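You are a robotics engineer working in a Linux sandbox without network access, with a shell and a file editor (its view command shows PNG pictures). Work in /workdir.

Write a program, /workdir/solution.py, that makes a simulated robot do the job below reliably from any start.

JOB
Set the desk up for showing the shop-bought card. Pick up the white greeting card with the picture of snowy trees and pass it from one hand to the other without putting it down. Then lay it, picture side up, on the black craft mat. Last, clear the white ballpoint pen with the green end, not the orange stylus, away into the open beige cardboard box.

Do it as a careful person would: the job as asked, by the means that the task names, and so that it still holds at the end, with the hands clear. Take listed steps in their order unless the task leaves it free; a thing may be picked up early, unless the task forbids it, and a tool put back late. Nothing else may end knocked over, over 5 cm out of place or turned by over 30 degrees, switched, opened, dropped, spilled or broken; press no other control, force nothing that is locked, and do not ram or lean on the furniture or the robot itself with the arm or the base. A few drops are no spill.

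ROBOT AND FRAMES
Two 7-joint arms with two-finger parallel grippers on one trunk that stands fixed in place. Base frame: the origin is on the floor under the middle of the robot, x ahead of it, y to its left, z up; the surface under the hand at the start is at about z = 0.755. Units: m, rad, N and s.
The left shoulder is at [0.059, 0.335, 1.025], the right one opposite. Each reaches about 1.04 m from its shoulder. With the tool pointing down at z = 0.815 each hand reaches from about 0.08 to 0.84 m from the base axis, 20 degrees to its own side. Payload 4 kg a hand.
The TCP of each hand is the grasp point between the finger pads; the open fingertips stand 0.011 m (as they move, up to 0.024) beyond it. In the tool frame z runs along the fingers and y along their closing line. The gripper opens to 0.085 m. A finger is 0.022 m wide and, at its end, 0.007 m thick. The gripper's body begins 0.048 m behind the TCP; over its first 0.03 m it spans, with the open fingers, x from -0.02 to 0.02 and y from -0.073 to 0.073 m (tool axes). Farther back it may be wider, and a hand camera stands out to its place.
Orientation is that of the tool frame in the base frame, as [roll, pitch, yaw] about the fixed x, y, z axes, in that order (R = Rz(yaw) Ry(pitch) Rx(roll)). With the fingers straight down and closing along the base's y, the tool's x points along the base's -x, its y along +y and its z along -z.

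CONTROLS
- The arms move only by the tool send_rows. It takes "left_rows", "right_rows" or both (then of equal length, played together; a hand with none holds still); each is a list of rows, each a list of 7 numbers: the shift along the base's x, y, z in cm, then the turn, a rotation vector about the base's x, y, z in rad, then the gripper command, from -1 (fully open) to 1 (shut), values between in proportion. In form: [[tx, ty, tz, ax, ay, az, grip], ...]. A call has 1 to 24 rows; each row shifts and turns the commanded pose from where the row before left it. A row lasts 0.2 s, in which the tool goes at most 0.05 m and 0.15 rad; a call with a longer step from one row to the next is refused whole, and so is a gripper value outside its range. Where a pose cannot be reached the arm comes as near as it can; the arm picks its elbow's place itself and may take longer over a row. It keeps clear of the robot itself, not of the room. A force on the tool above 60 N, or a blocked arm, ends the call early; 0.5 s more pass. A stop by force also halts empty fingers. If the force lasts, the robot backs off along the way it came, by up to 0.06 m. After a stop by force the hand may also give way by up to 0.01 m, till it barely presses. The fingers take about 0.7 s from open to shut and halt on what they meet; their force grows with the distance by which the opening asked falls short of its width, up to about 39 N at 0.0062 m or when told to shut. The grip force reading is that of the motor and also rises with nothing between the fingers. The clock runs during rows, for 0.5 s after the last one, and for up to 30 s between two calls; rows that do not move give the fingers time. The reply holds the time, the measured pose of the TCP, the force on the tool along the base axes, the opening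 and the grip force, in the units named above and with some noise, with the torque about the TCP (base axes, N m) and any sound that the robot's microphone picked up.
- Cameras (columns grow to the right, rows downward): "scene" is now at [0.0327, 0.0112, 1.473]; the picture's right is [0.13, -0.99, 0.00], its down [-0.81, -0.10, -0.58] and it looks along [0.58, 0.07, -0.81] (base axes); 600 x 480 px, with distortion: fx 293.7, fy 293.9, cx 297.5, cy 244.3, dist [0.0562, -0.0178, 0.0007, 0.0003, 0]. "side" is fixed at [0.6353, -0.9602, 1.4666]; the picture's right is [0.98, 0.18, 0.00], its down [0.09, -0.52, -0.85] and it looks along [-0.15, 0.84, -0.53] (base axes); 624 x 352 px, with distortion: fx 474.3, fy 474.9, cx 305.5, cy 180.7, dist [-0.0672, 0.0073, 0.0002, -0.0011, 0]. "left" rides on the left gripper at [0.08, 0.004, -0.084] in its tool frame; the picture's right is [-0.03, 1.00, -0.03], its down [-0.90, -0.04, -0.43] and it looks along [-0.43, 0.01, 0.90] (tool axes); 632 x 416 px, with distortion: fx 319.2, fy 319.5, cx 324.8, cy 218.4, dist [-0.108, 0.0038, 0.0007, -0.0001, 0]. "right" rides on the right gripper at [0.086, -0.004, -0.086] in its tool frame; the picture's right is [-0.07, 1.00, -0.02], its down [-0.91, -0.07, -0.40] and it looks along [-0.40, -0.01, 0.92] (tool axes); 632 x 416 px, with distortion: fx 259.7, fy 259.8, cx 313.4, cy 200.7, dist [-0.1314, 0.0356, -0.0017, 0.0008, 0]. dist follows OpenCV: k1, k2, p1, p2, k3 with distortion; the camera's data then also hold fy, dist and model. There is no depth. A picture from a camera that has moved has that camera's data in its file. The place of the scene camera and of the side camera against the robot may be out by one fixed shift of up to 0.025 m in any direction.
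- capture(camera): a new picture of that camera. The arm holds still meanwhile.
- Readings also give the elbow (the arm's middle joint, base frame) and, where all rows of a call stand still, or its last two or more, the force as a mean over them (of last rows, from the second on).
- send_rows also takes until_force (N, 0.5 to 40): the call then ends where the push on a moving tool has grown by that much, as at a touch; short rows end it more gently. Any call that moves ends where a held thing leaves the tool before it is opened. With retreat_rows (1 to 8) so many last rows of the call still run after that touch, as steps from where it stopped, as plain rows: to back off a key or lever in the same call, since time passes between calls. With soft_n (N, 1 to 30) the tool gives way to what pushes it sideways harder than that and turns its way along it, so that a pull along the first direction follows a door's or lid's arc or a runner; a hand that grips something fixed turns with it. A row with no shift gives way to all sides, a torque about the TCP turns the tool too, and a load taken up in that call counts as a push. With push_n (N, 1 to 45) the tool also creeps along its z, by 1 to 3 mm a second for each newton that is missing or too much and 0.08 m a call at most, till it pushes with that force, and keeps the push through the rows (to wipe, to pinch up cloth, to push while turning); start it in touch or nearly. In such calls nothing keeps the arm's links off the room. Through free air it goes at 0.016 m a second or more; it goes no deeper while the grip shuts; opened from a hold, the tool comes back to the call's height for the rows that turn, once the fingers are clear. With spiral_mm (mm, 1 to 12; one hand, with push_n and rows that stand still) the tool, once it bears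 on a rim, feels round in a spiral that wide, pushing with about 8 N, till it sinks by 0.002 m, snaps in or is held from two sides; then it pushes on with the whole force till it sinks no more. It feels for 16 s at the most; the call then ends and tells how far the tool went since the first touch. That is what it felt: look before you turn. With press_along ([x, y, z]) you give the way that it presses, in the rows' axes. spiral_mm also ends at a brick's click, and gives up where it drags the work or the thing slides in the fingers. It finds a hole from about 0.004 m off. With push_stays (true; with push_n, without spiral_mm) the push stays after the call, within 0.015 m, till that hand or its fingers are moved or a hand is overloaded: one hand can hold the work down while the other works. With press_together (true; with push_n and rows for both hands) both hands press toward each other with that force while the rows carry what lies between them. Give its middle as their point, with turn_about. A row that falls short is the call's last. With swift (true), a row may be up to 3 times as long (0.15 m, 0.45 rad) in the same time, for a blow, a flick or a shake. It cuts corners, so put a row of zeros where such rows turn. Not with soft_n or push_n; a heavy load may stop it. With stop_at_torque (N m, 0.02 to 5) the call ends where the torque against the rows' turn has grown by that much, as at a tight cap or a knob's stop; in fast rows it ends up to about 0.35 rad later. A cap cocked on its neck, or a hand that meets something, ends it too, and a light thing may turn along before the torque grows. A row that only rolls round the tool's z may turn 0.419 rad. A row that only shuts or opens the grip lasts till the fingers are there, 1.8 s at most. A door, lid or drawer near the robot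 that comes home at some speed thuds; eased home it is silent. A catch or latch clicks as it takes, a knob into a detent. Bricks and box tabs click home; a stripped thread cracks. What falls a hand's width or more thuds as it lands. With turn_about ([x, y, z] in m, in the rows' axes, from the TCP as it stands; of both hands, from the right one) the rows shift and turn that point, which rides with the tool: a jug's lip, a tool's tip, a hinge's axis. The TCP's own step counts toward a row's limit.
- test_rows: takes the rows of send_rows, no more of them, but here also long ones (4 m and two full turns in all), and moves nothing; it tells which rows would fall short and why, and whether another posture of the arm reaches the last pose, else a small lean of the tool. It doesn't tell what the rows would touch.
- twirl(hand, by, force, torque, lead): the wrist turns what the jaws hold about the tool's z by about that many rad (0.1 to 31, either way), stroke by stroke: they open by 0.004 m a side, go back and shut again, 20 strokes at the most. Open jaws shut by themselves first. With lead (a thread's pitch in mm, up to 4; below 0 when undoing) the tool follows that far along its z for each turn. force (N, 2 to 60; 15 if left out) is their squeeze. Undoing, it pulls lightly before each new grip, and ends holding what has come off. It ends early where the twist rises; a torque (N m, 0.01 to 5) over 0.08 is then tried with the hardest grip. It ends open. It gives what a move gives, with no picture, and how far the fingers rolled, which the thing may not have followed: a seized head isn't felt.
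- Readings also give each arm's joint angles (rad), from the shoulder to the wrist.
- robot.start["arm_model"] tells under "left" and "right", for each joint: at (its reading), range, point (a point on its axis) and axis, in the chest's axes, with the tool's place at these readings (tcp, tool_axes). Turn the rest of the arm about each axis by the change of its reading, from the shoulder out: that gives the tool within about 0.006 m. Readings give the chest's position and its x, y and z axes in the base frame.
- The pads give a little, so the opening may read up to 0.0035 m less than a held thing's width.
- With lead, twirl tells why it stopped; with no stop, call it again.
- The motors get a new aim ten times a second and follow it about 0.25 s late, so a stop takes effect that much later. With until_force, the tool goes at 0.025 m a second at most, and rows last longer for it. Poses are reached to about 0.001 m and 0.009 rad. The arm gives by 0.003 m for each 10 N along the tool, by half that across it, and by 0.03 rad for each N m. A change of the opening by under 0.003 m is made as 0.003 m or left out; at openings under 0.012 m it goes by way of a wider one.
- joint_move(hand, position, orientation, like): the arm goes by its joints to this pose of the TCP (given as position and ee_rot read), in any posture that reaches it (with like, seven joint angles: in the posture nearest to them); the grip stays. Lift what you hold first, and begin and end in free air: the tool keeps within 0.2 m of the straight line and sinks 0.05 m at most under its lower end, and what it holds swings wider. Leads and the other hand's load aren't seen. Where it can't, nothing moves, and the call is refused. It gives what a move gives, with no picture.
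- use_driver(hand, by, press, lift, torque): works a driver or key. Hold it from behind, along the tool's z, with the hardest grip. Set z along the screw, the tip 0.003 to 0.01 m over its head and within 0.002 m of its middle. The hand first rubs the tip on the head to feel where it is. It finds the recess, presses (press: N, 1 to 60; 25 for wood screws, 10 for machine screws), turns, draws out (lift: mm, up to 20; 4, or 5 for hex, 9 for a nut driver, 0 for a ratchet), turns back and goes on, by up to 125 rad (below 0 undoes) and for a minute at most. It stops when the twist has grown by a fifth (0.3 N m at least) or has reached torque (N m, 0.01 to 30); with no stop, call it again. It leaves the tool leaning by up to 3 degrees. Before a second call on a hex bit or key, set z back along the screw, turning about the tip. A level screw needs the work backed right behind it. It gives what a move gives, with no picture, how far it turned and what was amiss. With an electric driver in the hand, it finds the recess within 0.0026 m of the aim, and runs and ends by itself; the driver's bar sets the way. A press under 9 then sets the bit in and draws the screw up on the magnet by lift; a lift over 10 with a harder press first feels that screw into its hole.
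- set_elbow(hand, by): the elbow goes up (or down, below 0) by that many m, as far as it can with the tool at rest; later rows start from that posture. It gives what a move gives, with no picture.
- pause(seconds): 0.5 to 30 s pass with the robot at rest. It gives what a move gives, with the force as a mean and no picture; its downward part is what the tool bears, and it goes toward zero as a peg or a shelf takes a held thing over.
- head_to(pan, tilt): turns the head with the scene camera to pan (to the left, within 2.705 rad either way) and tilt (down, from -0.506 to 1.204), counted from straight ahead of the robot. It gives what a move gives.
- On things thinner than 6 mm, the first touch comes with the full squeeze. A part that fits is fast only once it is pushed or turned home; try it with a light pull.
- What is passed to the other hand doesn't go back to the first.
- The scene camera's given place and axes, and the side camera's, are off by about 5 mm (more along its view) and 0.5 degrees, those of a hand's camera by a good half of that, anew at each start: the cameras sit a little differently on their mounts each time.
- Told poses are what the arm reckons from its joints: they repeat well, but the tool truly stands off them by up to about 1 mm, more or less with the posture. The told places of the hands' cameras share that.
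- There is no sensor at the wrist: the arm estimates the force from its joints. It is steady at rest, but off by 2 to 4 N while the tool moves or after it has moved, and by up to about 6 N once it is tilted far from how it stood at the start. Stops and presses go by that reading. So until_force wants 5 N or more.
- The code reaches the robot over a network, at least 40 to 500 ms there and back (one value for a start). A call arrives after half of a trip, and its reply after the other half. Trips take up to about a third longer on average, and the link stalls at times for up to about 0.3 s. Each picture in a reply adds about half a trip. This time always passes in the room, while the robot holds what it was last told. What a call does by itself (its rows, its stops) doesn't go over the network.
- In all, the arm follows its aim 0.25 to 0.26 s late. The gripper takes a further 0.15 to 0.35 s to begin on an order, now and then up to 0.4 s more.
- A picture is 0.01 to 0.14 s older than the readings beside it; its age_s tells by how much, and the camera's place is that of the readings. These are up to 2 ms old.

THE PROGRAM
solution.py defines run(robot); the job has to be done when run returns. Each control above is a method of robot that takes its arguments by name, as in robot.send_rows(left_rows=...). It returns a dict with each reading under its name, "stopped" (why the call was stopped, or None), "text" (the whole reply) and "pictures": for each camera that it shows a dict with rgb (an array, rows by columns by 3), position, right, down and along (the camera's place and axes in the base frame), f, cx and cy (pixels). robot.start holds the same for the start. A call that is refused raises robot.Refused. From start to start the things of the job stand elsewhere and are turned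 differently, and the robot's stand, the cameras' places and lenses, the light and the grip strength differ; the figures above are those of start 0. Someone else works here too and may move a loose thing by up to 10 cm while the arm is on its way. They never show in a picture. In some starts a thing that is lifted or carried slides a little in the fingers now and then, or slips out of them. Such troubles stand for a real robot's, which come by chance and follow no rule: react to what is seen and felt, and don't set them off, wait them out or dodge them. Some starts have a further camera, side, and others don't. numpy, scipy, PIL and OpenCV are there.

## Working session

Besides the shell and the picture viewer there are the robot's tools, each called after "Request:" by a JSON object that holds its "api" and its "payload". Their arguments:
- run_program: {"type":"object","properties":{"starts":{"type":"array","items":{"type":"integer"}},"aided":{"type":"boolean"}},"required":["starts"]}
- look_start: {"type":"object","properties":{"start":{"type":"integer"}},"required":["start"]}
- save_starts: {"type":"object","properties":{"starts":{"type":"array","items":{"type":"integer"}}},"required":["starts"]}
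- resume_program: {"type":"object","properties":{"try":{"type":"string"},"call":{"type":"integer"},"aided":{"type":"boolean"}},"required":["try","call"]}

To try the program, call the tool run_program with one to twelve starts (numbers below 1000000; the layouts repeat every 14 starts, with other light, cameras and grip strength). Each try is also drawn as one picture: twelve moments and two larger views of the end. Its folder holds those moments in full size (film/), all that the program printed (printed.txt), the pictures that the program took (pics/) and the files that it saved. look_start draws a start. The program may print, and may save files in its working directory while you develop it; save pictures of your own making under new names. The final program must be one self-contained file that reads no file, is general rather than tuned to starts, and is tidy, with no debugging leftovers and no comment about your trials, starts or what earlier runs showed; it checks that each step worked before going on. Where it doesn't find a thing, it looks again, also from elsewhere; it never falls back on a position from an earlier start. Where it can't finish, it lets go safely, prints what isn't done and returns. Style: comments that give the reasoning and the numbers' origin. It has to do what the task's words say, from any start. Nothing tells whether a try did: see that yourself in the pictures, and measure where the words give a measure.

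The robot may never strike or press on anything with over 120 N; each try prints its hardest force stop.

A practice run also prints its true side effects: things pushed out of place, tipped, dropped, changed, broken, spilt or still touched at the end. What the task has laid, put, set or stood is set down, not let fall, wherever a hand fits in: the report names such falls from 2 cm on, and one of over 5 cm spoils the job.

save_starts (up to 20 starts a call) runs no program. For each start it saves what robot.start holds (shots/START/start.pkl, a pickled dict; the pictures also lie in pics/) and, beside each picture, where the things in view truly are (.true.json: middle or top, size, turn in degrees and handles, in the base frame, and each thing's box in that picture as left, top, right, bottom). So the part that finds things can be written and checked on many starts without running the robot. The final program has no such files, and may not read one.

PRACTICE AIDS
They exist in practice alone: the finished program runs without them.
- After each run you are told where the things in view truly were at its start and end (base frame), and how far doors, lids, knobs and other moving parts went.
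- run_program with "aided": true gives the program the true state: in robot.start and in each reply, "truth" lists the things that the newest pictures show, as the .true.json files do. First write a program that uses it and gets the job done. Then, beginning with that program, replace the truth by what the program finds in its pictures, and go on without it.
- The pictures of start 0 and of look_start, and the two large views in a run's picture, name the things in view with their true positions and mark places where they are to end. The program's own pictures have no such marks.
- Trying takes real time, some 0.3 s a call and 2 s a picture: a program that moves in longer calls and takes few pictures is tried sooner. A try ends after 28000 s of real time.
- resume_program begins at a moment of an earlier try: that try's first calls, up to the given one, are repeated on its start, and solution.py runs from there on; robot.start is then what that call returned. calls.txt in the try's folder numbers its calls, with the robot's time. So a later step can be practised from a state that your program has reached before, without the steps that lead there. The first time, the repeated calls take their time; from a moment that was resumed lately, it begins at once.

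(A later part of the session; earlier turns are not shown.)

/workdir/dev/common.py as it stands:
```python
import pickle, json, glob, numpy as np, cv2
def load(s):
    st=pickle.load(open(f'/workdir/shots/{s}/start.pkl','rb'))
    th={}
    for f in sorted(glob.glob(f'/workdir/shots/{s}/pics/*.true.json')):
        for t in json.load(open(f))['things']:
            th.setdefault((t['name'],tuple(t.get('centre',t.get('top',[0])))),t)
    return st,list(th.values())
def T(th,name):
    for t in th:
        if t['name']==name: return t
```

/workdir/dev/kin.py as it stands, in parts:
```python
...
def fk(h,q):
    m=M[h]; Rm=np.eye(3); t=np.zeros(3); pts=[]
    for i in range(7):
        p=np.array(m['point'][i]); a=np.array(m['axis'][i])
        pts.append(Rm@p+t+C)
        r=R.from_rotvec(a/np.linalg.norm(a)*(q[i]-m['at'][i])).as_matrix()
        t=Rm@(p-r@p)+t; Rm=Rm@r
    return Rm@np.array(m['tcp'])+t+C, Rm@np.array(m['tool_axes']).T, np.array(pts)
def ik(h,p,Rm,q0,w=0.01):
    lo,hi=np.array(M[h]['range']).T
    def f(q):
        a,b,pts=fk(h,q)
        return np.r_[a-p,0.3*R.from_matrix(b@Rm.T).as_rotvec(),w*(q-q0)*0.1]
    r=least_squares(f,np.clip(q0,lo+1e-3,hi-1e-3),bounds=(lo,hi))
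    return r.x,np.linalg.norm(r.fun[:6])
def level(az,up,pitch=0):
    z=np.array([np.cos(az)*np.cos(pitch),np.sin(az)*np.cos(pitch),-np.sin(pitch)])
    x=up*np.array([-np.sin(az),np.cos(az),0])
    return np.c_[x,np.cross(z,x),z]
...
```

View /workdir/pics/v.png

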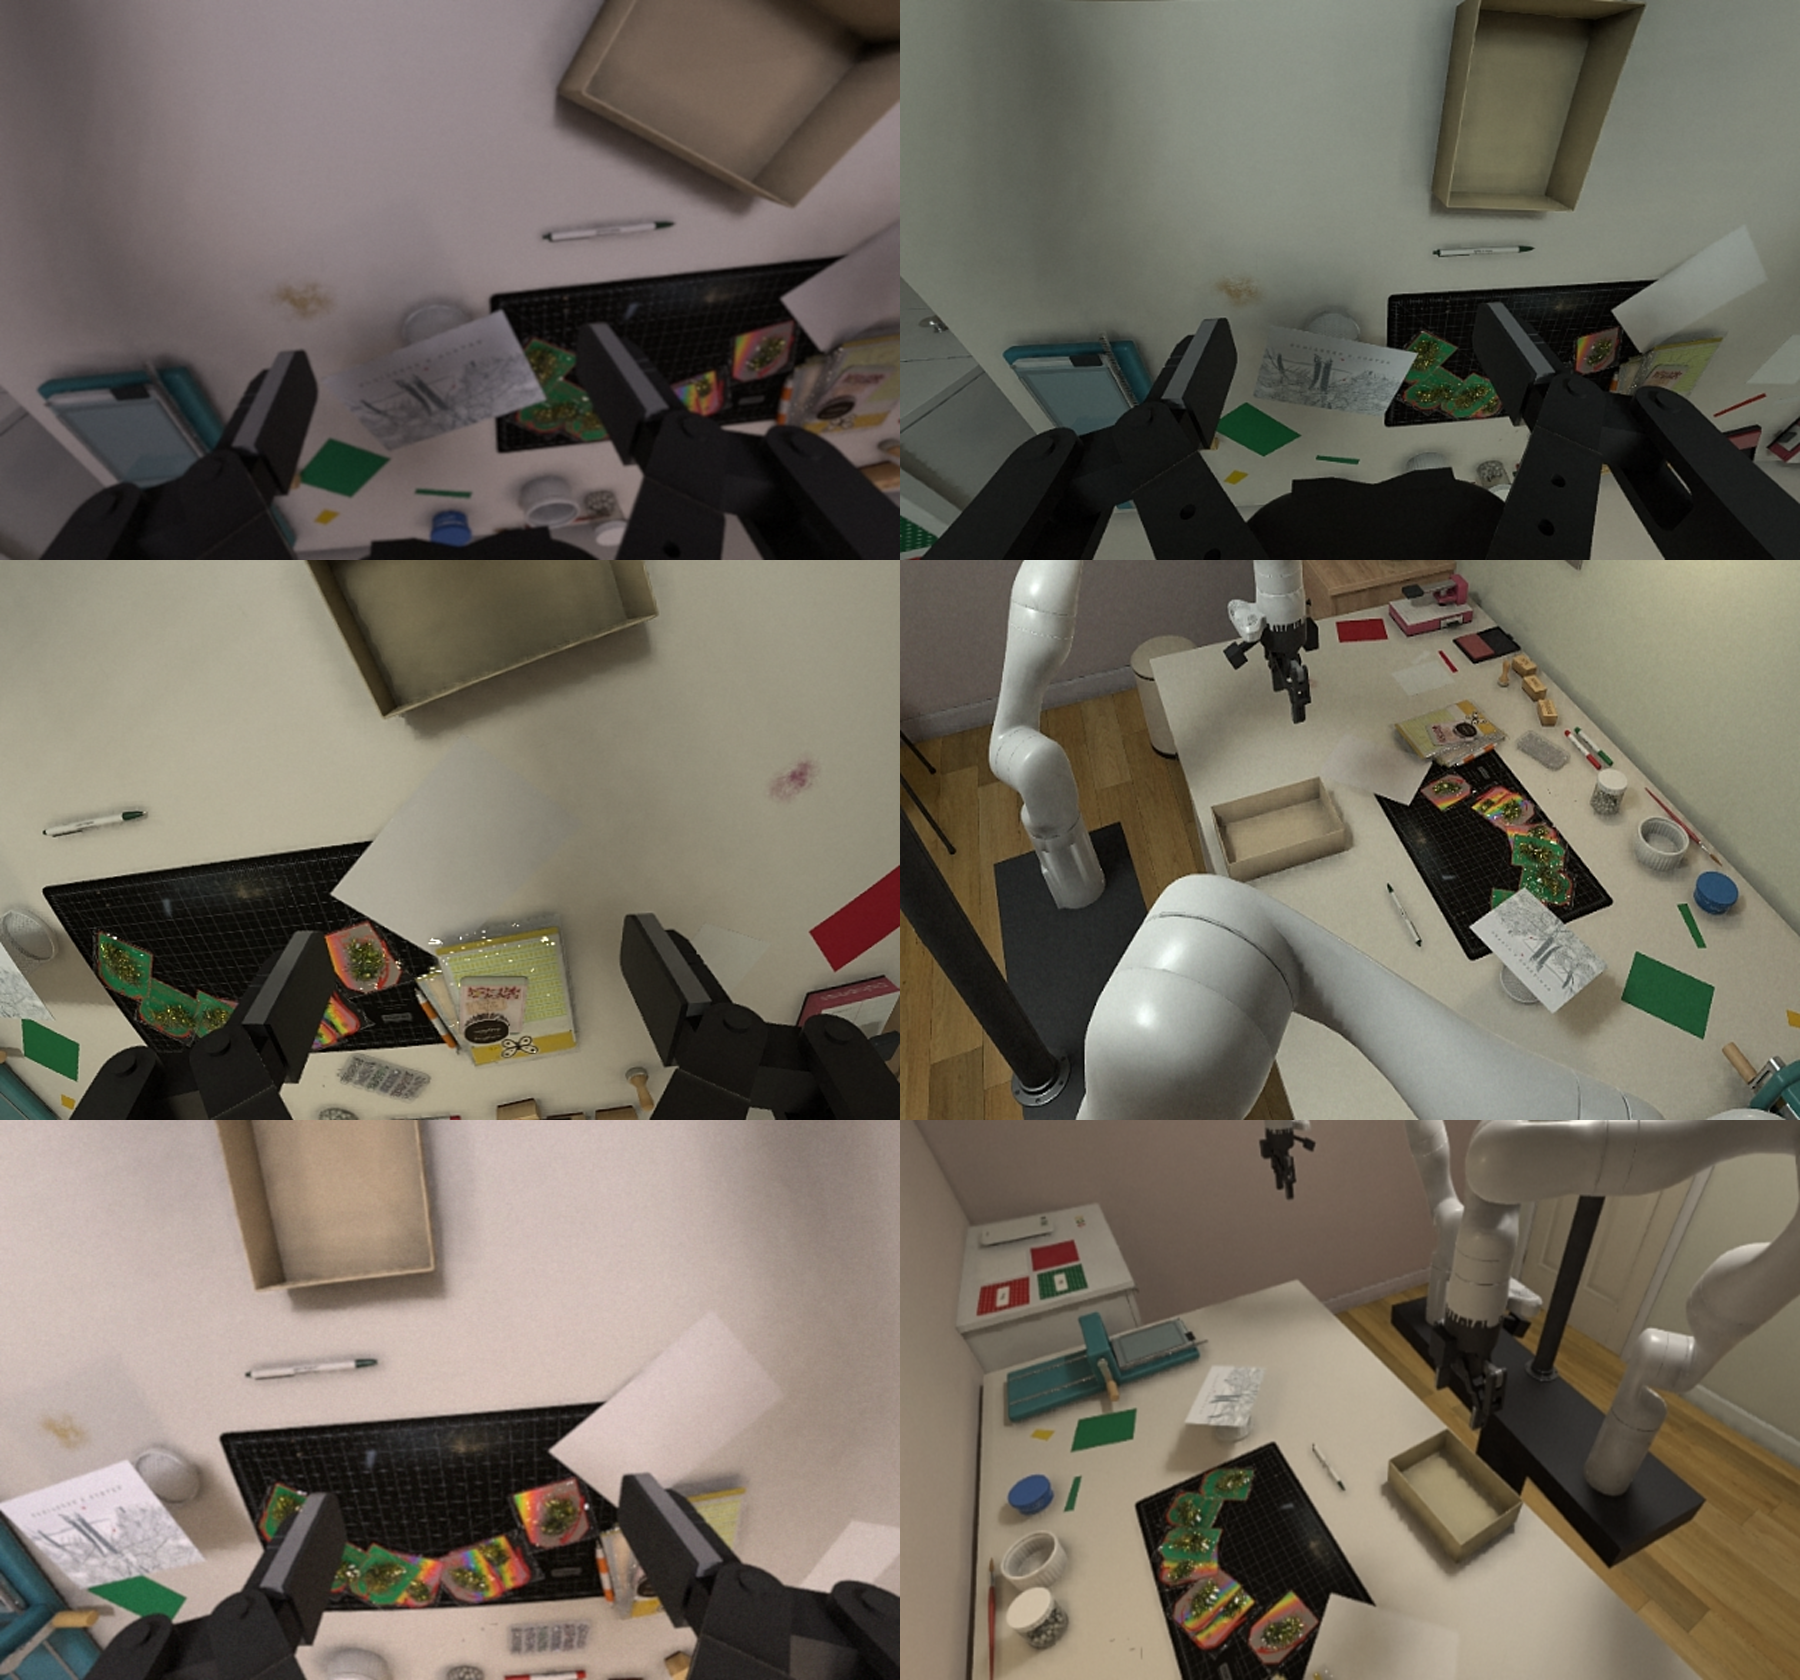

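```bash
cd /workdir/dev && cat > k2.py <<'E'
from kin import *
np.set_printoptions(precision=2,suppress=True)
q0=np.array([-0.5,1.0,-0.2,1.5,-1.0,1.3,1.0])
for h,p,az,up,pitch in [('right',[0.62,-0.3,1.02],45,-1,55),('right',[0.7,-0.13,1.02],45,-1,55),('right',[0.55,-0.4,0.95],45,-1,20),('right',[0.55,-0.44,0.85],45,-1,0),('right',[0.72,-0.14,0.85],45,-1,0),('right',[0.62,-0.05,0.95],70,-1,0),('right',[0.62,-0.05,0.95],90,-1,0),('right',[0.62,-0.05,0.95],50,-1,0),
  ('left',[0.62,0.1,0.95],-90,1,0),('left',[0.62,0.1,0.95],-60,1,0),('left',[0.62,0.2,0.95],-90,1,0),('left',[0.77,0.2,0.78],-90,1,35),('left',[0.75,0.35,0.78],-83,1,35),('left',[0.77,0.25,0.85],-95,1,20),('left',[0.69,0.07,0.78],-96,1,35),('left',[0.65,0.15,1.0],-60,1,60),('left',[0.55,0.0,0.95],0,1,90),('left',[0.55,0.0,0.95],-180,1,90)]:
    q,e=ik(h,np.array(p),level(np.radians(az),up,np.radians(pitch)),q0)
    print(h,p,az,up,pitch,q,round(e,4),fk(h,q)[2][3])
E
python3 k2.py
```

```text
right [0.62, -0.3, 1.02] 45 -1 55 [-0.12  0.4   0.14  1.64 -0.74  0.91 -0.13] 0.0 [ 0.22 -0.36  1.41]
right [0.7, -0.13, 1.02] 45 -1 55 [ 0.32  0.57  0.3   1.37 -0.74  0.86 -0.5 ] 0.0 [ 0.28 -0.26  1.38]
right [0.55, -0.4, 0.95] 45 -1 20 [-0.82  0.71 -0.07  2.03 -1.43  1.21  1.14] 0.0 [ 0.24 -0.53  1.34]
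right [0.55, -0.44, 0.85] 45 -1 0 [-1.01  1.25 -0.18  1.81 -1.38  1.41  1.46] 0.0 [ 0.27 -0.67  1.16]
right [0.72, -0.14, 0.85] 45 -1 0 [-0.29  1.28 -0.32  1.75 -2.16  1.25  1.64] 0.0 [ 0.45 -0.45  1.15]
right [0.62, -0.05, 0.95] 70 -1 0 [-0.3   1.07 -0.42  1.81 -1.73  1.15  1.35] 0.0 [ 0.41 -0.44  1.23]
right [0.62, -0.05, 0.95] 90 -1 0 [-0.28  1.18 -0.43  1.39 -1.25  1.32  0.91] 0.0 [ 0.43 -0.44  1.19]
right [0.62, -0.05, 0.95] 50 -1 0 [-0.09  1.   -0.28  2.11 -2.34  1.37  1.7 ] 0.0 [ 0.41 -0.37  1.25]
left [0.62, 0.1, 0.95] -90 1 0 [-0.35  1.18 -0.4   1.37 -1.19  1.4   0.88] 0.0 [0.42 0.47 1.19]
left [0.62, 0.1, 0.95] -60 1 0 [-0.33  1.02 -0.34  1.97 -1.91  1.24  1.51] 0.0 [0.4  0.45 1.25]
left [0.62, 0.2, 0.95] -90 1 0 [-0.48  1.2  -0.34  1.27 -1.1   1.57  0.83] 0.0 [0.4  0.52 1.18]
left [0.77, 0.2, 0.78] -90 1 35 [-0.18  1.51 -0.05  0.36 -0.89  1.53  0.34] 0.0 [0.47 0.41 1.05]
left [0.75, 0.35, 0.78] -83 1 35 [-0.4   1.47 -0.03  0.46 -0.88  1.57  0.44] 0.0 [0.44 0.5  1.07]
left [0.77, 0.25, 0.85] -95 1 20 [-0.25  1.64  1.49  0.03 -2.67  1.84  0.21] 0.0229 [0.46 0.45 0.99]
left [0.69, 0.07, 0.78] -96 1 35 [-0.03  1.29 -0.1   0.92 -0.92  1.25  0.55] 0.0 [0.46 0.35 1.14]
left [0.65, 0.15, 1.0] -60 1 60 [ 0.21  0.56  0.2   1.39 -0.65  1.   -0.27] 0.0 [0.28 0.29 1.38]
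left [0.55, 0.0, 0.95] 0 1 90 [ 0.94  0.82  0.79  1.09 -0.55  1.43 -1.82] 0.0 [0.25 0.08 1.31]
left [0.55, 0.0, 0.95] -180 1 90 [ 0.59  0.74  0.    1.07 -0.    1.33  0.98] 0.0 [0.3  0.18 1.33]
```

```bash
cd /workdir && cat > solution.py <<'E'
import pickle
import numpy as np
from scipy.spatial.transform import Rotation as Rot

UP = np.array([0, 0, 1.0])
rad = np.radians
LOG = []

def heading(a):
    return np.array([np.cos(a), np.sin(a), 0.0])

def aim(hand, az, pitch):
    z = heading(az) * np.cos(pitch) - UP * np.sin(pitch)
    x = heading(az + np.pi / 2) * (1 if hand == 'left' else -1)
    return np.column_stack([x, np.cross(z, x), z])

def turn(axis, a):
    return Rot.from_rotvec(np.asarray(axis) * a).as_matrix()

class Bot:
    def __init__(s, robot):
        s.r = robot
        s.last = robot.start
        s.gap = {'left': .085, 'right': .085}
        s.truth = {}
        s.note(robot.start)
    def note(s, rep):
        if 'left_position' in rep: s.last = rep
        for t in rep.get('truth', []) or []:
            s.truth[t['name']] = t
        return rep
    def pose(s, h):
        return np.array(s.last[h + '_position']), Rot.from_euler('xyz', s.last[h + '_ee_rot']).as_matrix()
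    def path(s, h, pts, step=.03, ang=.12, **kw):
        p, R = s.pose(h); g = s.gap[h]
        rows = []
        for p1, R1, g1 in pts:
            p1 = p if p1 is None else np.array(p1); R1 = R if R1 is None else R1; g1 = g if g1 is None else g1
            rv = Rot.from_matrix(R1 @ R.T).as_rotvec()
            n = int(max(1, np.ceil(np.linalg.norm(p1 - p) / step), np.ceil(np.linalg.norm(rv) / ang)))
            for i in range(n):
                rows.append([*((p1 - p) / n * 100), *(rv / n), float(np.clip(1 - 2 * (g + (g1 - g) * (i + 1) / n) / .085, -1, 1))])
            p, R, g = p1, R1, g1
        s.gap[h] = g
        for i in range(0, len(rows), 24):
            rep = s.note(s.r.send_rows(**{h + '_rows': [[float(v) for v in r] for r in rows[i:i + 24]]}, **kw))
            if rep['stopped']: break
        a, b = s.pose(h)
        print(h, 'err', np.round(a - p, 4), round(np.linalg.norm(Rot.from_matrix(b @ R.T).as_rotvec()), 3), 'F', rep[h + '_contact_force'], 'w', rep[h + '_gripper_width'], rep[h + '_grip_force'], 'q', rep[h + '_joint angles'], rep['stopped'], list(rep['pictures']))
        return rep
    def move(s, h, p=None, R=None, g=None, **kw):
        return s.path(h, [(p, R, g)], **kw)
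    def joint(s, h, p, R, like):
        rep = s.note(s.r.joint_move(hand=h, position=[float(v) for v in p], orientation=[float(v) for v in Rot.from_matrix(R).as_euler('xyz')], like=like))
        print('joint', h, rep[h + '_joint angles'], rep['stopped'], rep['time_s'])
    def look(s, cam, tag):
        rep = s.note(s.r.capture(camera=cam))
        LOG.append(dict(tag=tag, cam=cam, pic=rep['pictures'][cam], truth=rep.get('truth'), state={k: v for k, v in s.last.items() if k not in ('pictures', 'truth')}))
        return rep

def run(robot):
    try:
        job(Bot(robot))
    finally:
        pickle.dump(LOG, open('log.pkl', 'wb'))

def job(b):
    b.joint('right', [0.45, -0.5, 1.05], aim('right', rad(30), rad(60)), [-0.5, 0.3, 0, 1.7, -0.6, 1.0, 0.3])
    b.joint('left', [0.45, 0.55, 1.05], aim('left', rad(-30), rad(60)), [-0.5, 0.3, 0, 1.7, -0.6, 1.0, 0.3])
    r = b.note(b.r.head_to(pan=0.05, tilt=0.88)); print(r['text'], list(r['pictures']))
    r = b.look('scene', 'survey'); print(r['text'], list(r))
    mat = b.truth['craft mat']; mc = np.array(mat['centre']); myaw = rad(mat['yaw'] + 90); zm = mat['foot_top_z'][1]
    fx, fy = heading(myaw), heading(myaw + np.pi / 2)
    c = mc - 0.1 * fx - 0.305 * fy + 0.095 * UP
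    az = rad(45)
    b.move('right', c - 0.10 * heading(az) + 0.08 * heading(az + np.pi / 2) + 0.15 * UP, aim('right', az, rad(65)))
    b.look('right', 'card1')
    card = b.truth['winter card']; c = np.array(card['centre']); psi = rad(card['yaw'] % 180)
    u, v = heading(psi), heading(psi - np.pi / 2)
    b.move('right', c - 0.20 * heading(az) + 0.04 * heading(az + np.pi / 2) + 0.09 * UP, aim('right', az, rad(25)))
    b.look('right', 'card2')
    az = np.clip(psi - rad(40), rad(35), rad(60))
    tip = c - (0.089 - 0.027) * u - 0.02 * v
    tcp = tip - 0.024 * heading(az)
    R = aim('right', az, 0)
    b.move('right', tcp - 0.08 * heading(az), R, 0.04)
    b.look('right', 'card3')
    b.move('right', tcp, R, step=0.01)
    b.look('right', 'card4')
    r = b.move('right', tcp, R, 0.0); print(r['text'])
    b.look('right', 'held')
    b.look('side', 'held')
    p, R = b.pose('right')
    c_t, u_t = R.T @ (c - p), R.T @ u
    b.move('right', tcp + 0.1 * UP, R, step=0.015)
    SK = rad(20)
    d = psi - az
    azr = rad(90) - (d + SK) / 2
    psi2 = azr + d
    R = aim('right', azr, 0)
    c2 = np.array([0.68, mc[1] * 0.6, c[2] + 0.1])
    b.move('right', c2 - R @ c_t, R)
    b.look('scene', 'carried')
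    print(b.truth['winter card'], c2)
    azl = psi2 - np.pi + SK
    u2 = heading(psi2)
    b.move('left', c2 - 0.2 * heading(azl) - 0.04 * heading(azl + np.pi / 2) + 0.12 * UP, aim('left', azl, rad(30)))
    b.look('left', 'offer1')
    print(b.truth['winter card'], c2)
    p, R = b.pose('right')
    c2[2] = p[2]
    tl = c2 + (0.089 - 0.027) * u2 - 0.024 * heading(azl)
    RL = aim('left', azl, 0)
    b.move('left', tl - 0.07 * heading(azl), RL, 0.04)
    b.look('left', 'offer2')
    b.move('left', tl, RL, step=0.01)
    r = b.move('left', tl, RL, 0.0); print(r['text'])
    b.look('scene', 'both')
    b.look('left', 'both')
    b.move('right', g=0.04)
    b.move('right', p - 0.08 * R[:, 2], step=0.015)
    b.move('right', [0.5, -0.3, 1.05], aim('right', rad(50), rad(35)), 0.085)
    b.look('scene', 'passed')
    print(b.truth['winter card'])
    p, R = b.pose('left')
    c_t = R.T @ (c2 - p)
    goal = mc - 0.07 * fx; goal[2] = zm
    R0 = aim('left', myaw - np.pi / 2 + SK, 0)
    far = goal - 0.089 * fy
    def tilted(th):
        return turn(fx, th)
    th = rad(22)
    R1 = tilted(th) @ R0
    p1 = far + tilted(th) @ (0.089 * fy) - R1 @ c_t
    b.move('left', p1 + 0.05 * UP, R1)
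    b.move('left', p1 + 0.001 * UP, R1, step=0.008)
    b.look('side', 'touch'); b.look('scene', 'touch'); b.look('right', 'touch')
    print(b.truth['winter card'])
    # lower pad stays under the card's rear edge
    G = 0.035
    def pose(card_tilt, tool_tilt, gap, depth):
        Rt = tilted(tool_tilt) @ R0
        edge = far + tilted(card_tilt) @ (0.178 * fy)
        n = tilted(tool_tilt) @ UP
        tip = edge - depth * (tilted(tool_tilt) @ fy)
        return tip + n * gap / 2 - 0.023 * Rt[:, 2], Rt, gap
    th2 = rad(40)
    end = np.arcsin((0.003 + 0.003 + 0.007 * np.cos(th2) + 0.02 * np.sin(th2)) / 0.178)
    b.move('left', *pose(th, th + rad(3), G, 0.027), step=0.004)
    b.look('side', 'opened'); b.look('right', 'opened')
    print(b.truth['winter card'])
    b.path('left', [pose(th + (end - th) * t, th + rad(3) + (th2 - th - rad(3)) * t, G, 0.027 - 0.007 * t) for t in np.linspace(0, 1, 12)[1:]])
    b.look('side', 'low'); b.look('right', 'low'); b.look('left', 'low')
    print(b.truth['winter card'])
    p, R = b.pose('left')
    b.move('left', p + 0.035 * fy, step=0.003)
    b.look('side', 'out'); b.look('right', 'out')
    b.move('left', p + 0.06 * fy + 0.2 * UP)
    b.look('scene', 'laid')
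    print(b.truth['winter card'], goal)
    pen = b.truth['ballpoint pen']; pc = np.array(pen['centre']); zt = zm - 0.003
    Rp = aim('left', rad(pen['yaw'] - 180), rad(90))
    b.move('left', pc + 0.16 * UP, Rp, 0.085)
    b.look('left', 'pen1')
    pen = b.truth['ballpoint pen']; pc = np.array(pen['centre'])
    Rp = aim('left', rad(pen['yaw'] - 180), rad(90))
    b.move('left', pc + 0.07 * UP, Rp, 0.035)
    b.look('left', 'pen2')
    b.move('left', [pc[0], pc[1], zt + 0.026], Rp, step=0.01)
    r = b.move('left', g=0); print(r['text'])
    b.move('left', pc + 0.18 * UP, Rp, step=0.02)
    b.look('left', 'pen3')
    box = b.truth['card box']; bc = np.array(box['centre'])
    a = (box['yaw'] + 20) % 180 - 200
    Rb = aim('left', rad(a), rad(90))
    b.move('left', [bc[0], bc[1], zt + 0.18], Rb)
    b.look('left', 'box1'); b.look('scene', 'box1')
    box = b.truth['card box']; bc = np.array(box['centre'])
    b.move('left', [bc[0], bc[1], zt + 0.12], Rb)
    b.move('left', [bc[0], bc[1], zt + 0.031], Rb, step=0.01)
    b.move('left', g=0.03)
    b.move('left', [bc[0], bc[1], zt + 0.2], Rb)
    b.look('left', 'end')
E
```

```text
(no output)
```

Request:
{"api": "run_program", "payload": {"starts": [0], "aided": true}}

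```text
start 0: the program ran to its end; ended at 82 s after 63 calls; force stops 0; side effects: none; picture: runs/002_start0/film.png
truly, at the start (base frame, m): winter card middle [0.701, -0.258, 0.851], turned 96.0 degrees; craft mat middle [0.826, 0.03, 0.756], turned -94.0 degrees; ballpoint pen middle [0.602, -0.053, 0.759], turned -4.0 degrees; card box middle [0.444, 0.139, 0.783], turned 38.0 degrees; paper sheet middle [0.723, 0.293, 0.756], its own corners [[0.71, 0.42, 0.755], [0.601, 0.333, 0.755], [0.736, 0.165, 0.758], [0.845, 0.252, 0.758]], 100% lying open; paper sheet middle [0.726, 0.297, 0.756], its own corners [[0.71, 0.424, 0.755], [0.603, 0.335, 0.755], [0.742, 0.169, 0.758], [0.849, 0.259, 0.758]], 100% lying open; gift tag middle [0.83, 0.166, 0.765], turned -80.0 degrees
truly, at the end (base frame, m): craft mat middle [0.826, 0.03, 0.756], turned -94.0 degrees; ballpoint pen middle [0.446, 0.14, 0.763], turned 38.0 degrees; card box middle [0.444, 0.139, 0.783], turned 38.0 degrees; pen button middle [0.488, 0.083, 0.763], slid to -0.0 (shut 0.0, open 0.004); pen pot middle [0.701, -0.262, 0.803], turned -82.0 degrees; paper sheet middle [0.723, 0.293, 0.756], its own corners [[0.71, 0.42, 0.755], [0.601, 0.333, 0.755], [0.736, 0.165, 0.758], [0.845, 0.252, 0.758]], 100% lying open; paper sheet middle [0.726, 0.297, 0.756], its own corners [[0.71, 0.424, 0.755], [0.603, 0.335, 0.755], [0.742, 0.169, 0.758], [0.849, 0.259, 0.758]], 100% lying open; cover of the winter card middle [0.755, 0.029, 0.759], turned to -0.0 degrees (shut 0.0, open 170.0); gift tag middle [0.83, 0.166, 0.765], turned -80.0 degrees; gift tag middle [0.791, -0.144, 0.764], turned -127.0 degrees
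truly, parts that move: cover of the winter card turns from 0 (shut) to 170 (open) degrees: -0 at the start, -0 to -0 on the way, -0 at the end; press cover plate turns from 0 (shut) to 108 (open) degrees: 0 at the start, 0 to 0 on the way, 0 at the end; press bed slides from 0 (shut) to 250 (open) mm: 0 at the start, 0 to 0 on the way, 0 at the end; press crank turns from 0 (shut) to 1800 (open) degrees: 0 at the start, 0 to 0 on the way, 0 at the end; roller bearings slides from 0 (shut) to 3 (open) mm: -0 at the start, -0 to -0 on the way, -0 at the end; press roller turns from 0 (shut) to 360 (open) degrees: -0 at the start, -0 to -0 on the way, -0 at the end; pen button slides from 0 (shut) to 4 (open) mm: -0 at the start, -0 to -0 on the way, -0 at the end
-0.0001] 0.004 F [0.6, 1.2, -0.7] w 0.0352 0.1 q [-0.103, 0.86, 0.037, 1.091, -1.037, 1.162, 0.463] None []
{'name': 'winter card', 'centre': [0.755, 0.029, 0.759], 'size': [0.178, 0.127, 0.0], 'yaw': 86.0, 'tilt': 1, 'foot_top_z': [0.757, 0.76]} [0.75617052 0.03488295 0.757     ]
left err [-0.0001 -0.0008  0.0006] 0.004 F [0.0, 0.8, 1.7] w 0.0853 0.0 q [0.668, 0.988, 0.19, 0.672, -0.162, 1.492, 1.089] None []
left err [-0.0006 -0.0003  0.0002] 0.004 F [0.7, 0.1, 1.2] w 0.0356 0.0 q [0.674, 1.047, 0.171, 0.838, -0.155, 1.267, 1.098] None []
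left err [ 0.      0.0001 -0.0006] 0.006 F [0.0, 1.3, 1.5] w 0.0356 0.1 q [0.67, 1.103, 0.157, 0.881, -0.154, 1.168, 1.108] None []
left err [0.0004 0.0002 0.0003] 0.007 F [-0.4, 0.1, 1.6] w 0.0092 38.0 q [0.672, 1.1, 0.159, 0.89, -0.152, 1.157, 1.107] None []
time_s: 70.3
left_position: [0.6024, -0.0527, 0.7797]
left_ee_rot: [-3.136, 0.0, -1.646]
left_contact_force: [-0.4, 0.1, 1.6]
left_mean force: [-0.49, 0.22, 1.1]
left_moment: [-0.04, -0.08, -0.05]
left_gripper_width: 0.0092
left_grip_force: 38.0
left_joint angles: [0.672, 1.1, 0.159, 0.89, -0.152, 1.157, 1.107]
left_elbow: [0.3569, 0.1, 1.2151]
right_position: [0.4997, -0.2995, 1.0499]
right_ee_rot: [-2.176, 0.002, -0.696]
right_contact_force: [-1.6, 0.8, 0.9]
right_mean force: [-1.64, 0.77, 0.91]
right_moment: [0.04, -0.24, -0.05]
right_gripper_width: 0.0848
right_grip_force: 0.1
right_joint angles: [-1.196, 0.312, -0.81, 2.072, -1.018, 0.855, 0.449]
right_elbow: [0.0989, -0.4489, 1.427]
left joints allow a turn about the tool's z of: [2.269, -4.538]
chest position: [0.0001, -0.0001, 1.0247]
chest axes: [[1.0, 0.0, 0.0], [0.0, 1.0, 0.0], [0.0, 0.0, 1.0]]
head pan, tilt: [0.051, 0.878]
left err [-0.0009  0.0001  0.0001] 0.006 F [1.2, 1.0, -0.3] w 0.0092 38.7 q [0.661, 0.976, 0.175, 0.634, -0.147, 1.541, 1.087] None []
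left err [-0.0001 -0.0001 -0.0009] 0.007 F [0.8, 1.2, 0.2] w 0.0092 38.3 q [0.728, 0.414, 0.374, 1.745, -0.171, 1.021, 0.609] None []
left err [ 0.0002  0.0003 -0.0005] 0.005 F [0.8, 1.7, 0.9] w 0.0092 38.7 q [0.717, 0.503, 0.368, 1.834, -0.23, 0.848, 0.665] None []
left err [-0.0005  0.0002  0.0009] 0.002 F [-0.5, 1.3, 0.7] w 0.0092 38.7 q [0.649, 0.663, 0.279, 1.916, -0.305, 0.602, 0.733] None []
left err [0.     0.     0.0002] 0.0 F [-0.4, 1.9, 0.8] w 0.03 0.0 q [0.649, 0.663, 0.279, 1.916, -0.305, 0.602, 0.733] None []
left err [0.0001 0.0002 0.0003] 0.003 F [-0.1, 0.5, 0.3] w 0.03 0.0 q [0.735, 0.382, 0.384, 1.716, -0.161, 1.073, 0.609] None []
```

View /workdir/runs/002_start0/film.png

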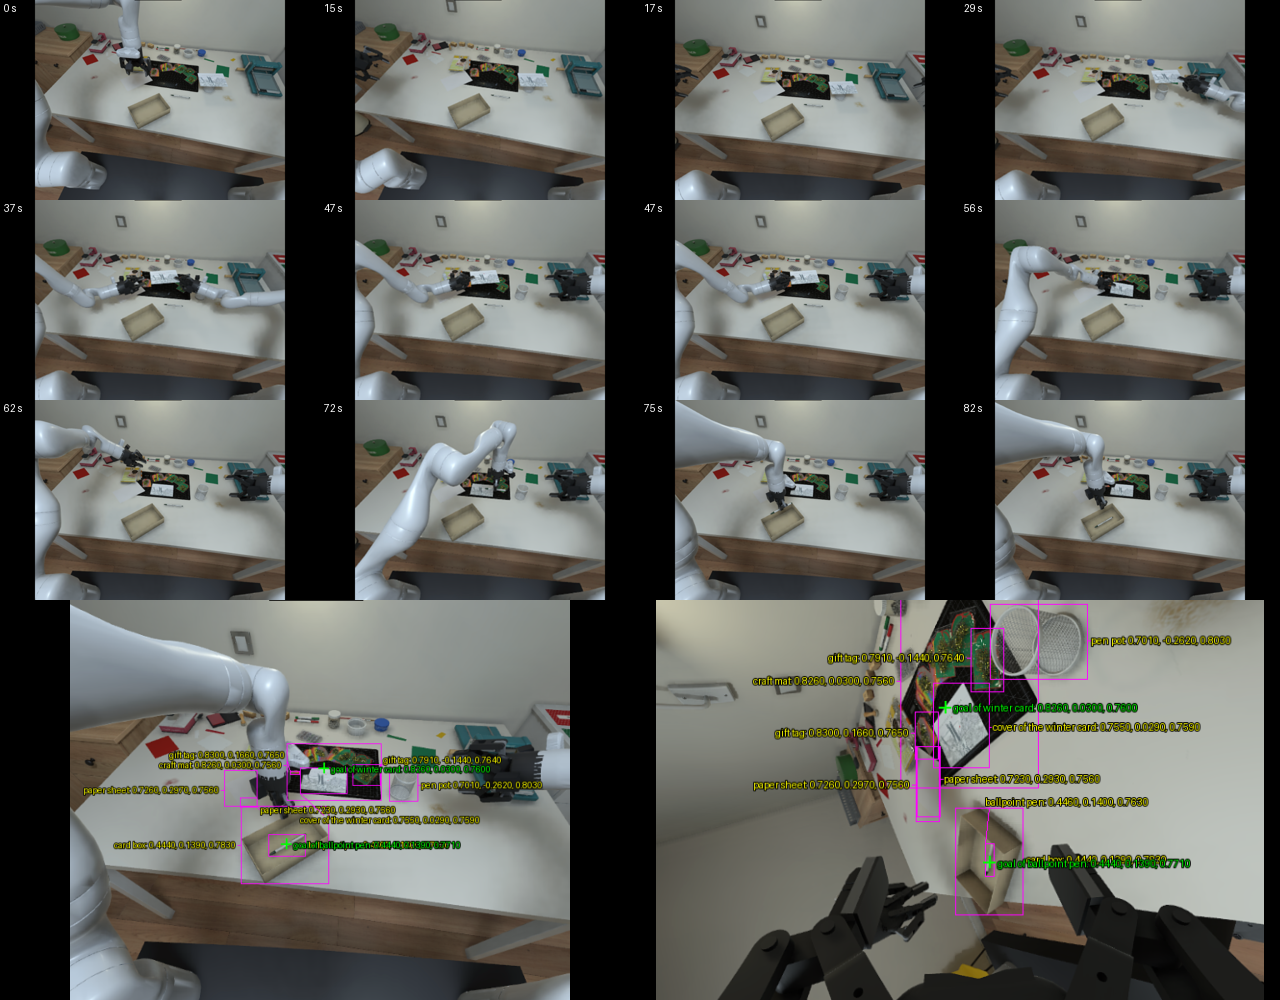

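```bash
cd /workdir/runs/002_start0; ls . film pics | head -70 | tr '\n' ' '; grep -v -E '^(chest|head|right_|left_)' printed.txt | cut -c1-220 | head -60
```

```text
.: calls.txt film film.png log.pkl pics printed.txt solution.py  film: 00_0s.png 01_15s.png 02_17s.png 03_29s.png 04_37s.png 05_47s.png 06_47s.png 07_56s.png 08_62s.png 09_72s.png 10_75s.png 11_82s.png  pics: 000_left.json 000_left.png 000_right.json 000_right.png 000_scene.json 000_scene.png 000_side.json 000_side.png 006_scene.json 006_scene.png 008_right.json 008_right.png 010_right.json 010_right.png 013_right.json 013_right.png 015_right.json 015_right.png 017_right.json 017_right.png 018_side.json 018_side.png 022_scene.json 022_scene.png 024_left.json 024_left.png 027_left.json 027_left.png 030_scene.json 030_scene.png 031_left.json 031_left.png 036_scene.json 036_scene.png 039_side.json 039_side.png 040_scene.json 040_scene.png 041_right.json 041_right.png 043_side.json 043_side.png 044_right.json 044_right.png 046_side.json 046_side.png joint right [-0.62, 0.155, 0.176, 1.817, -0.604, 1.108, 0.005] None 7.5
joint left [-0.737, 0.236, 0.159, 1.716, -0.606, 1.171, 0.075] None 15.4
time_s: 16.5
taken ['stopped', 'text', 'taken', 'truth', 'pictures']
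right err [ 0.0005 -0.0001 -0.0007] 0.005 F [-0.8, -1.4, 0.7] w 0.0853 0.1 q [-0.086, 0.354, 0.026, 1.67, -0.452, 0.887, -0.431] None []
right err [0.     0.0009 0.0006] 0.005 F [-1.1, -0.2, 1.0] w 0.0853 0.1 q [-1.255, 0.801, -0.777, 2.124, -1.237, 0.639, 1.03] None []
right err [-0.0007 -0.0002 -0.001 ] 0.007 F [-2.6, -0.4, 0.6] w 0.0404 0.0 q [-1.082, 1.442, -0.674, 1.459, -0.949, 1.112, 1.007] None []
right err [0.0008 0.0001 0.0002] 0.007 F [-3.0, -1.0, 1.1] w 0.0404 0.1 q [-0.96, 1.468, -0.74, 1.466, -1.038, 0.979, 1.052] None []
right err [ 0.     -0.0003  0.0006] 0.008 F [-2.3, -0.3, 2.2] w 0.0008 31.4 q [-0.967, 1.463, -0.744, 1.482, -1.047, 0.963, 1.068] None []
time_s: 27.0
right joints allow a turn about the tool's z of: [4.189, -3.316]
right err [ 0.0001 -0.0004 -0.0006] 0.002 F [-2.7, 0.0, 1.4] w 0.0008 31.1 q [-0.995, 1.265, -0.803, 1.571, -1.098, 0.946, 0.955] None []
right err [ 0.     -0.0002  0.0003] 0.005 F [-2.4, -0.4, 0.5] w 0.0008 30.7 q [-0.644, 1.401, -1.08, 1.829, -1.791, 0.52, 1.714] None []
{'name': 'winter card', 'centre': [0.68, 0.018, 0.952], 'size': [0.178, 0.127, 0.0], 'yaw': 100.0, 'tilt': 0, 'foot_top_z': [0.952, 0.953]} [0.68  0.018 0.951]
left err [-0.0001 -0.0001 -0.0002] 0.004 F [0.7, 2.1, 1.2] w 0.0853 0.1 q [-0.396, 0.302, -0.232, 1.977, -1.279, 0.949, 0.524] None []
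{'name': 'winter card', 'centre': [0.681, 0.018, 0.952], 'size': [0.178, 0.127, 0.0], 'yaw': 100.0, 'tilt': 0, 'foot_top_z': [0.952, 0.953]} [0.68  0.018 0.951]
left err [0.0006 0.001  0.0005] 0.004 F [1.3, 1.0, 1.5] w 0.0404 0.1 q [-0.497, 1.033, -0.372, 1.925, -1.731, 1.218, 1.422] None []
left err [-0.0007  0.0001 -0.0006] 0.005 F [1.4, 3.1, 1.5] w 0.0404 0.1 q [-0.367, 1.066, -0.419, 1.841, -1.855, 1.145, 1.424] None []
left err [ 0.0002 -0.0002  0.0006] 0.003 F [1.3, 2.9, 2.3] w 0.0008 30.6 q [-0.365, 1.058, -0.417, 1.841, -1.857, 1.138, 1.419] None []
time_s: 41.0
left joints allow a turn about the tool's z of: [1.745, -4.538]
right err [0. 0. 0.] 0.0 F [-1.7, -0.6, 0.9] w 0.04 0.0 q [-0.646, 1.401, -1.079, 1.829, -1.789, 0.522, 1.714] None []
right err [-0.0005  0.0001 -0.0003] 0.001 F [-2.7, 0.5, 0.6] w 0.04 0.0 q [-0.834, 1.375, -1.049, 1.946, -1.6, 0.553, 1.592] None []
right err [-0.0007  0.0003 -0.0001] 0.004 F [-1.0, 0.9, 1.3] w 0.0848 0.2 q [-1.197, 0.309, -0.81, 2.073, -1.018, 0.855, 0.447] None []
{'name': 'winter card', 'centre': [0.68, 0.017, 0.951], 'size': [0.178, 0.127, 0.0], 'yaw': 100.0, 'tilt': 0, 'foot_top_z': [0.95, 0.952]}
left err [-0.0004 -0.0001 -0.    ] 0.002 F [1.1, 2.0, 0.8] w 0.0008 31.0 q [-0.175, 1.155, -0.178, 1.197, -1.316, 1.07, 0.826] None []
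left err [ 0.001  -0.      0.0002] 0.004 F [0.7, 1.1, 2.7] w 0.0008 31.1 q [-0.178, 1.25, -0.188, 1.162, -1.325, 1.056, 0.89] None []
{'name': 'winter card', 'centre': [0.757, 0.028, 0.791], 'size': [0.178, 0.127, 0.0], 'yaw': 86.0, 'tilt': 22, 'foot_top_z': [0.758, 0.825]}
left err [-0.0002  0.0003 -0.0005] 0.005 F [0.1, 1.3, 0.4] w 0.0352 0.1 q [-0.148, 1.185, -0.171, 1.201, -1.311, 1.007, 0.864] None []
{'name': 'winter card', 'centre': [0.756, 0.028, 0.791], 'size': [0.178, 0.127, 0.0], 'yaw': 86.0, 'tilt': 22, 'foot_top_z': [0.757, 0.824]}
left err [-0.0007 -0.0007  0.    ] 0.006 F [0.0, 1.4, 1.4] w 0.0352 0.0 q [-0.054, 1.136, -0.065, 1.218, -1.213, 0.871, 0.824] None []
{'name': 'winter card', 'centre': [0.755, 0.029, 0.768], 'size': [0.178, 0.127, 0.0], 'yaw': 86.0, 'tilt': 7, 'foot_top_z': [0.757, 0.778]}
left err [0.0012 0.0005 0.    ] 0.0 F [0.4, 0.9, 1.3] w 0.0352 0.0 q [-0.106, 1.145, -0.052, 1.194, -1.183, 0.923, 0.826] None []
left err [-0.0002  0.     -0.0001] 0.004 F [0.6, 1.2, -0.7] w 0.0352 0.1 q [-0.103, 0.86, 0.037, 1.091, -1.037, 1.162, 0.463] None []
{'name': 'winter card', 'centre': [0.755, 0.029, 0.759], 'size': [0.178, 0.127, 0.0], 'yaw': 86.0, 'tilt': 1, 'foot_top_z': [0.757, 0.76]} [0.75617052 0.03488295 0.757     ]
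left err [-0.0001 -0.0008  0.0006] 0.004 F [0.0, 0.8, 1.7] w 0.0853 0.0 q [0.668, 0.988, 0.19, 0.672, -0.162, 1.492, 1.089] None []
left err [-0.0006 -0.0003  0.0002] 0.004 F [0.7, 0.1, 1.2] w 0.0356 0.0 q [0.674, 1.047, 0.171, 0.838, -0.155, 1.267, 1.098] None []
left err [ 0.      0.0001 -0.0006] 0.006 F [0.0, 1.3, 1.5] w 0.0356 0.1 q [0.67, 1.103, 0.157, 0.881, -0.154, 1.168, 1.108] None []
left err [0.0004 0.0002 0.0003] 0.007 F [-0.4, 0.1, 1.6] w 0.0092 38.0 q [0.672, 1.1, 0.159, 0.89, -0.152, 1.157, 1.107] None []
time_s: 70.3
left joints allow a turn about the tool's z of: [2.269, -4.538]
left err [-0.0009  0.0001  0.0001] 0.006 F [1.2, 1.0, -0.3] w 0.0092 38.7 q [0.661, 0.976, 0.175, 0.634, -0.147, 1.541, 1.087] None []
left err [-0.0001 -0.0001 -0.0009] 0.007 F [0.8, 1.2, 0.2] w 0.0092 38.3 q [0.728, 0.414, 0.374, 1.745, -0.171, 1.021, 0.609] None []
left err [ 0.0002  0.0003 -0.0005] 0.005 F [0.8, 1.7, 0.9] w 0.0092 38.7 q [0.717, 0.503, 0.368, 1.834, -0.23, 0.848, 0.665] None []
left err [-0.0005  0.0002  0.0009] 0.002 F [-0.5, 1.3, 0.7] w 0.0092 38.7 q [0.649, 0.663, 0.279, 1.916, -0.305, 0.602, 0.733] None []
left err [0.     0.     0.0002] 0.0 F [-0.4, 1.9, 0.8] w 0.03 0.0 q [0.649, 0.663, 0.279, 1.916, -0.305, 0.602, 0.733] None []
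left err [0.0001 0.0002 0.0003] 0.003 F [-0.1, 0.5, 0.3] w 0.03 0.0 q [0.735, 0.382, 0.384, 1.716, -0.161, 1.073, 0.609] None []
```

```bash
cd /workdir/dev && cat >> common.py <<'E'
def sheet(ims,path,cols=3,w=600,labels=None):
    h=int(w*ims[0].shape[0]/ims[0].shape[1]); out=[]
    for i,im in enumerate(ims):
        if im.ndim==2: im=np.dstack([im]*3)
        im=np.ascontiguousarray(np.clip(im,0,255).astype(np.uint8)[...,::-1])
        k=min(w/im.shape[1],h/im.shape[0]); r=cv2.resize(im,(int(im.shape[1]*k),int(im.shape[0]*k)),interpolation=cv2.INTER_AREA if k<1 else cv2.INTER_LINEAR)
        o=np.zeros((h,w,3),np.uint8); o[:r.shape[0],:r.shape[1]]=r
        if labels: cv2.putText(o,str(labels[i]),(4,16),0,0.5,(0,255,255),1)
        out.append(o)
    while len(out)%cols: out.append(np.zeros((h,w,3),np.uint8))
    cv2.imwrite(path,np.vstack([np.hstack(out[i:i+cols]) for i in range(0,len(out),cols)]))
def log(run): return pickle.load(open(glob.glob(f'/workdir/runs/{run}*/log.pkl')[0],'rb'))
E
python3 -c "
from common import *
L=log('002')
L=[l for l in L if (l['tag'],l['cam']) in [('card1','right'),('card2','right'),('card3','right'),('held','right'),('held','side'),('offer1','left'),('offer2','left'),('both','scene'),('low','side'),('low','left'),('out','side'),('pen1','left'),('pen2','left'),('pen3','left'),('box1','left')]]
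sheet([l['pic']['rgb'] for l in L],'../pics/v.png',3,560,[l['tag']+l['cam'] for l in L])
"; cp ../solution.py aided1.py
```

```text
(no output)
```

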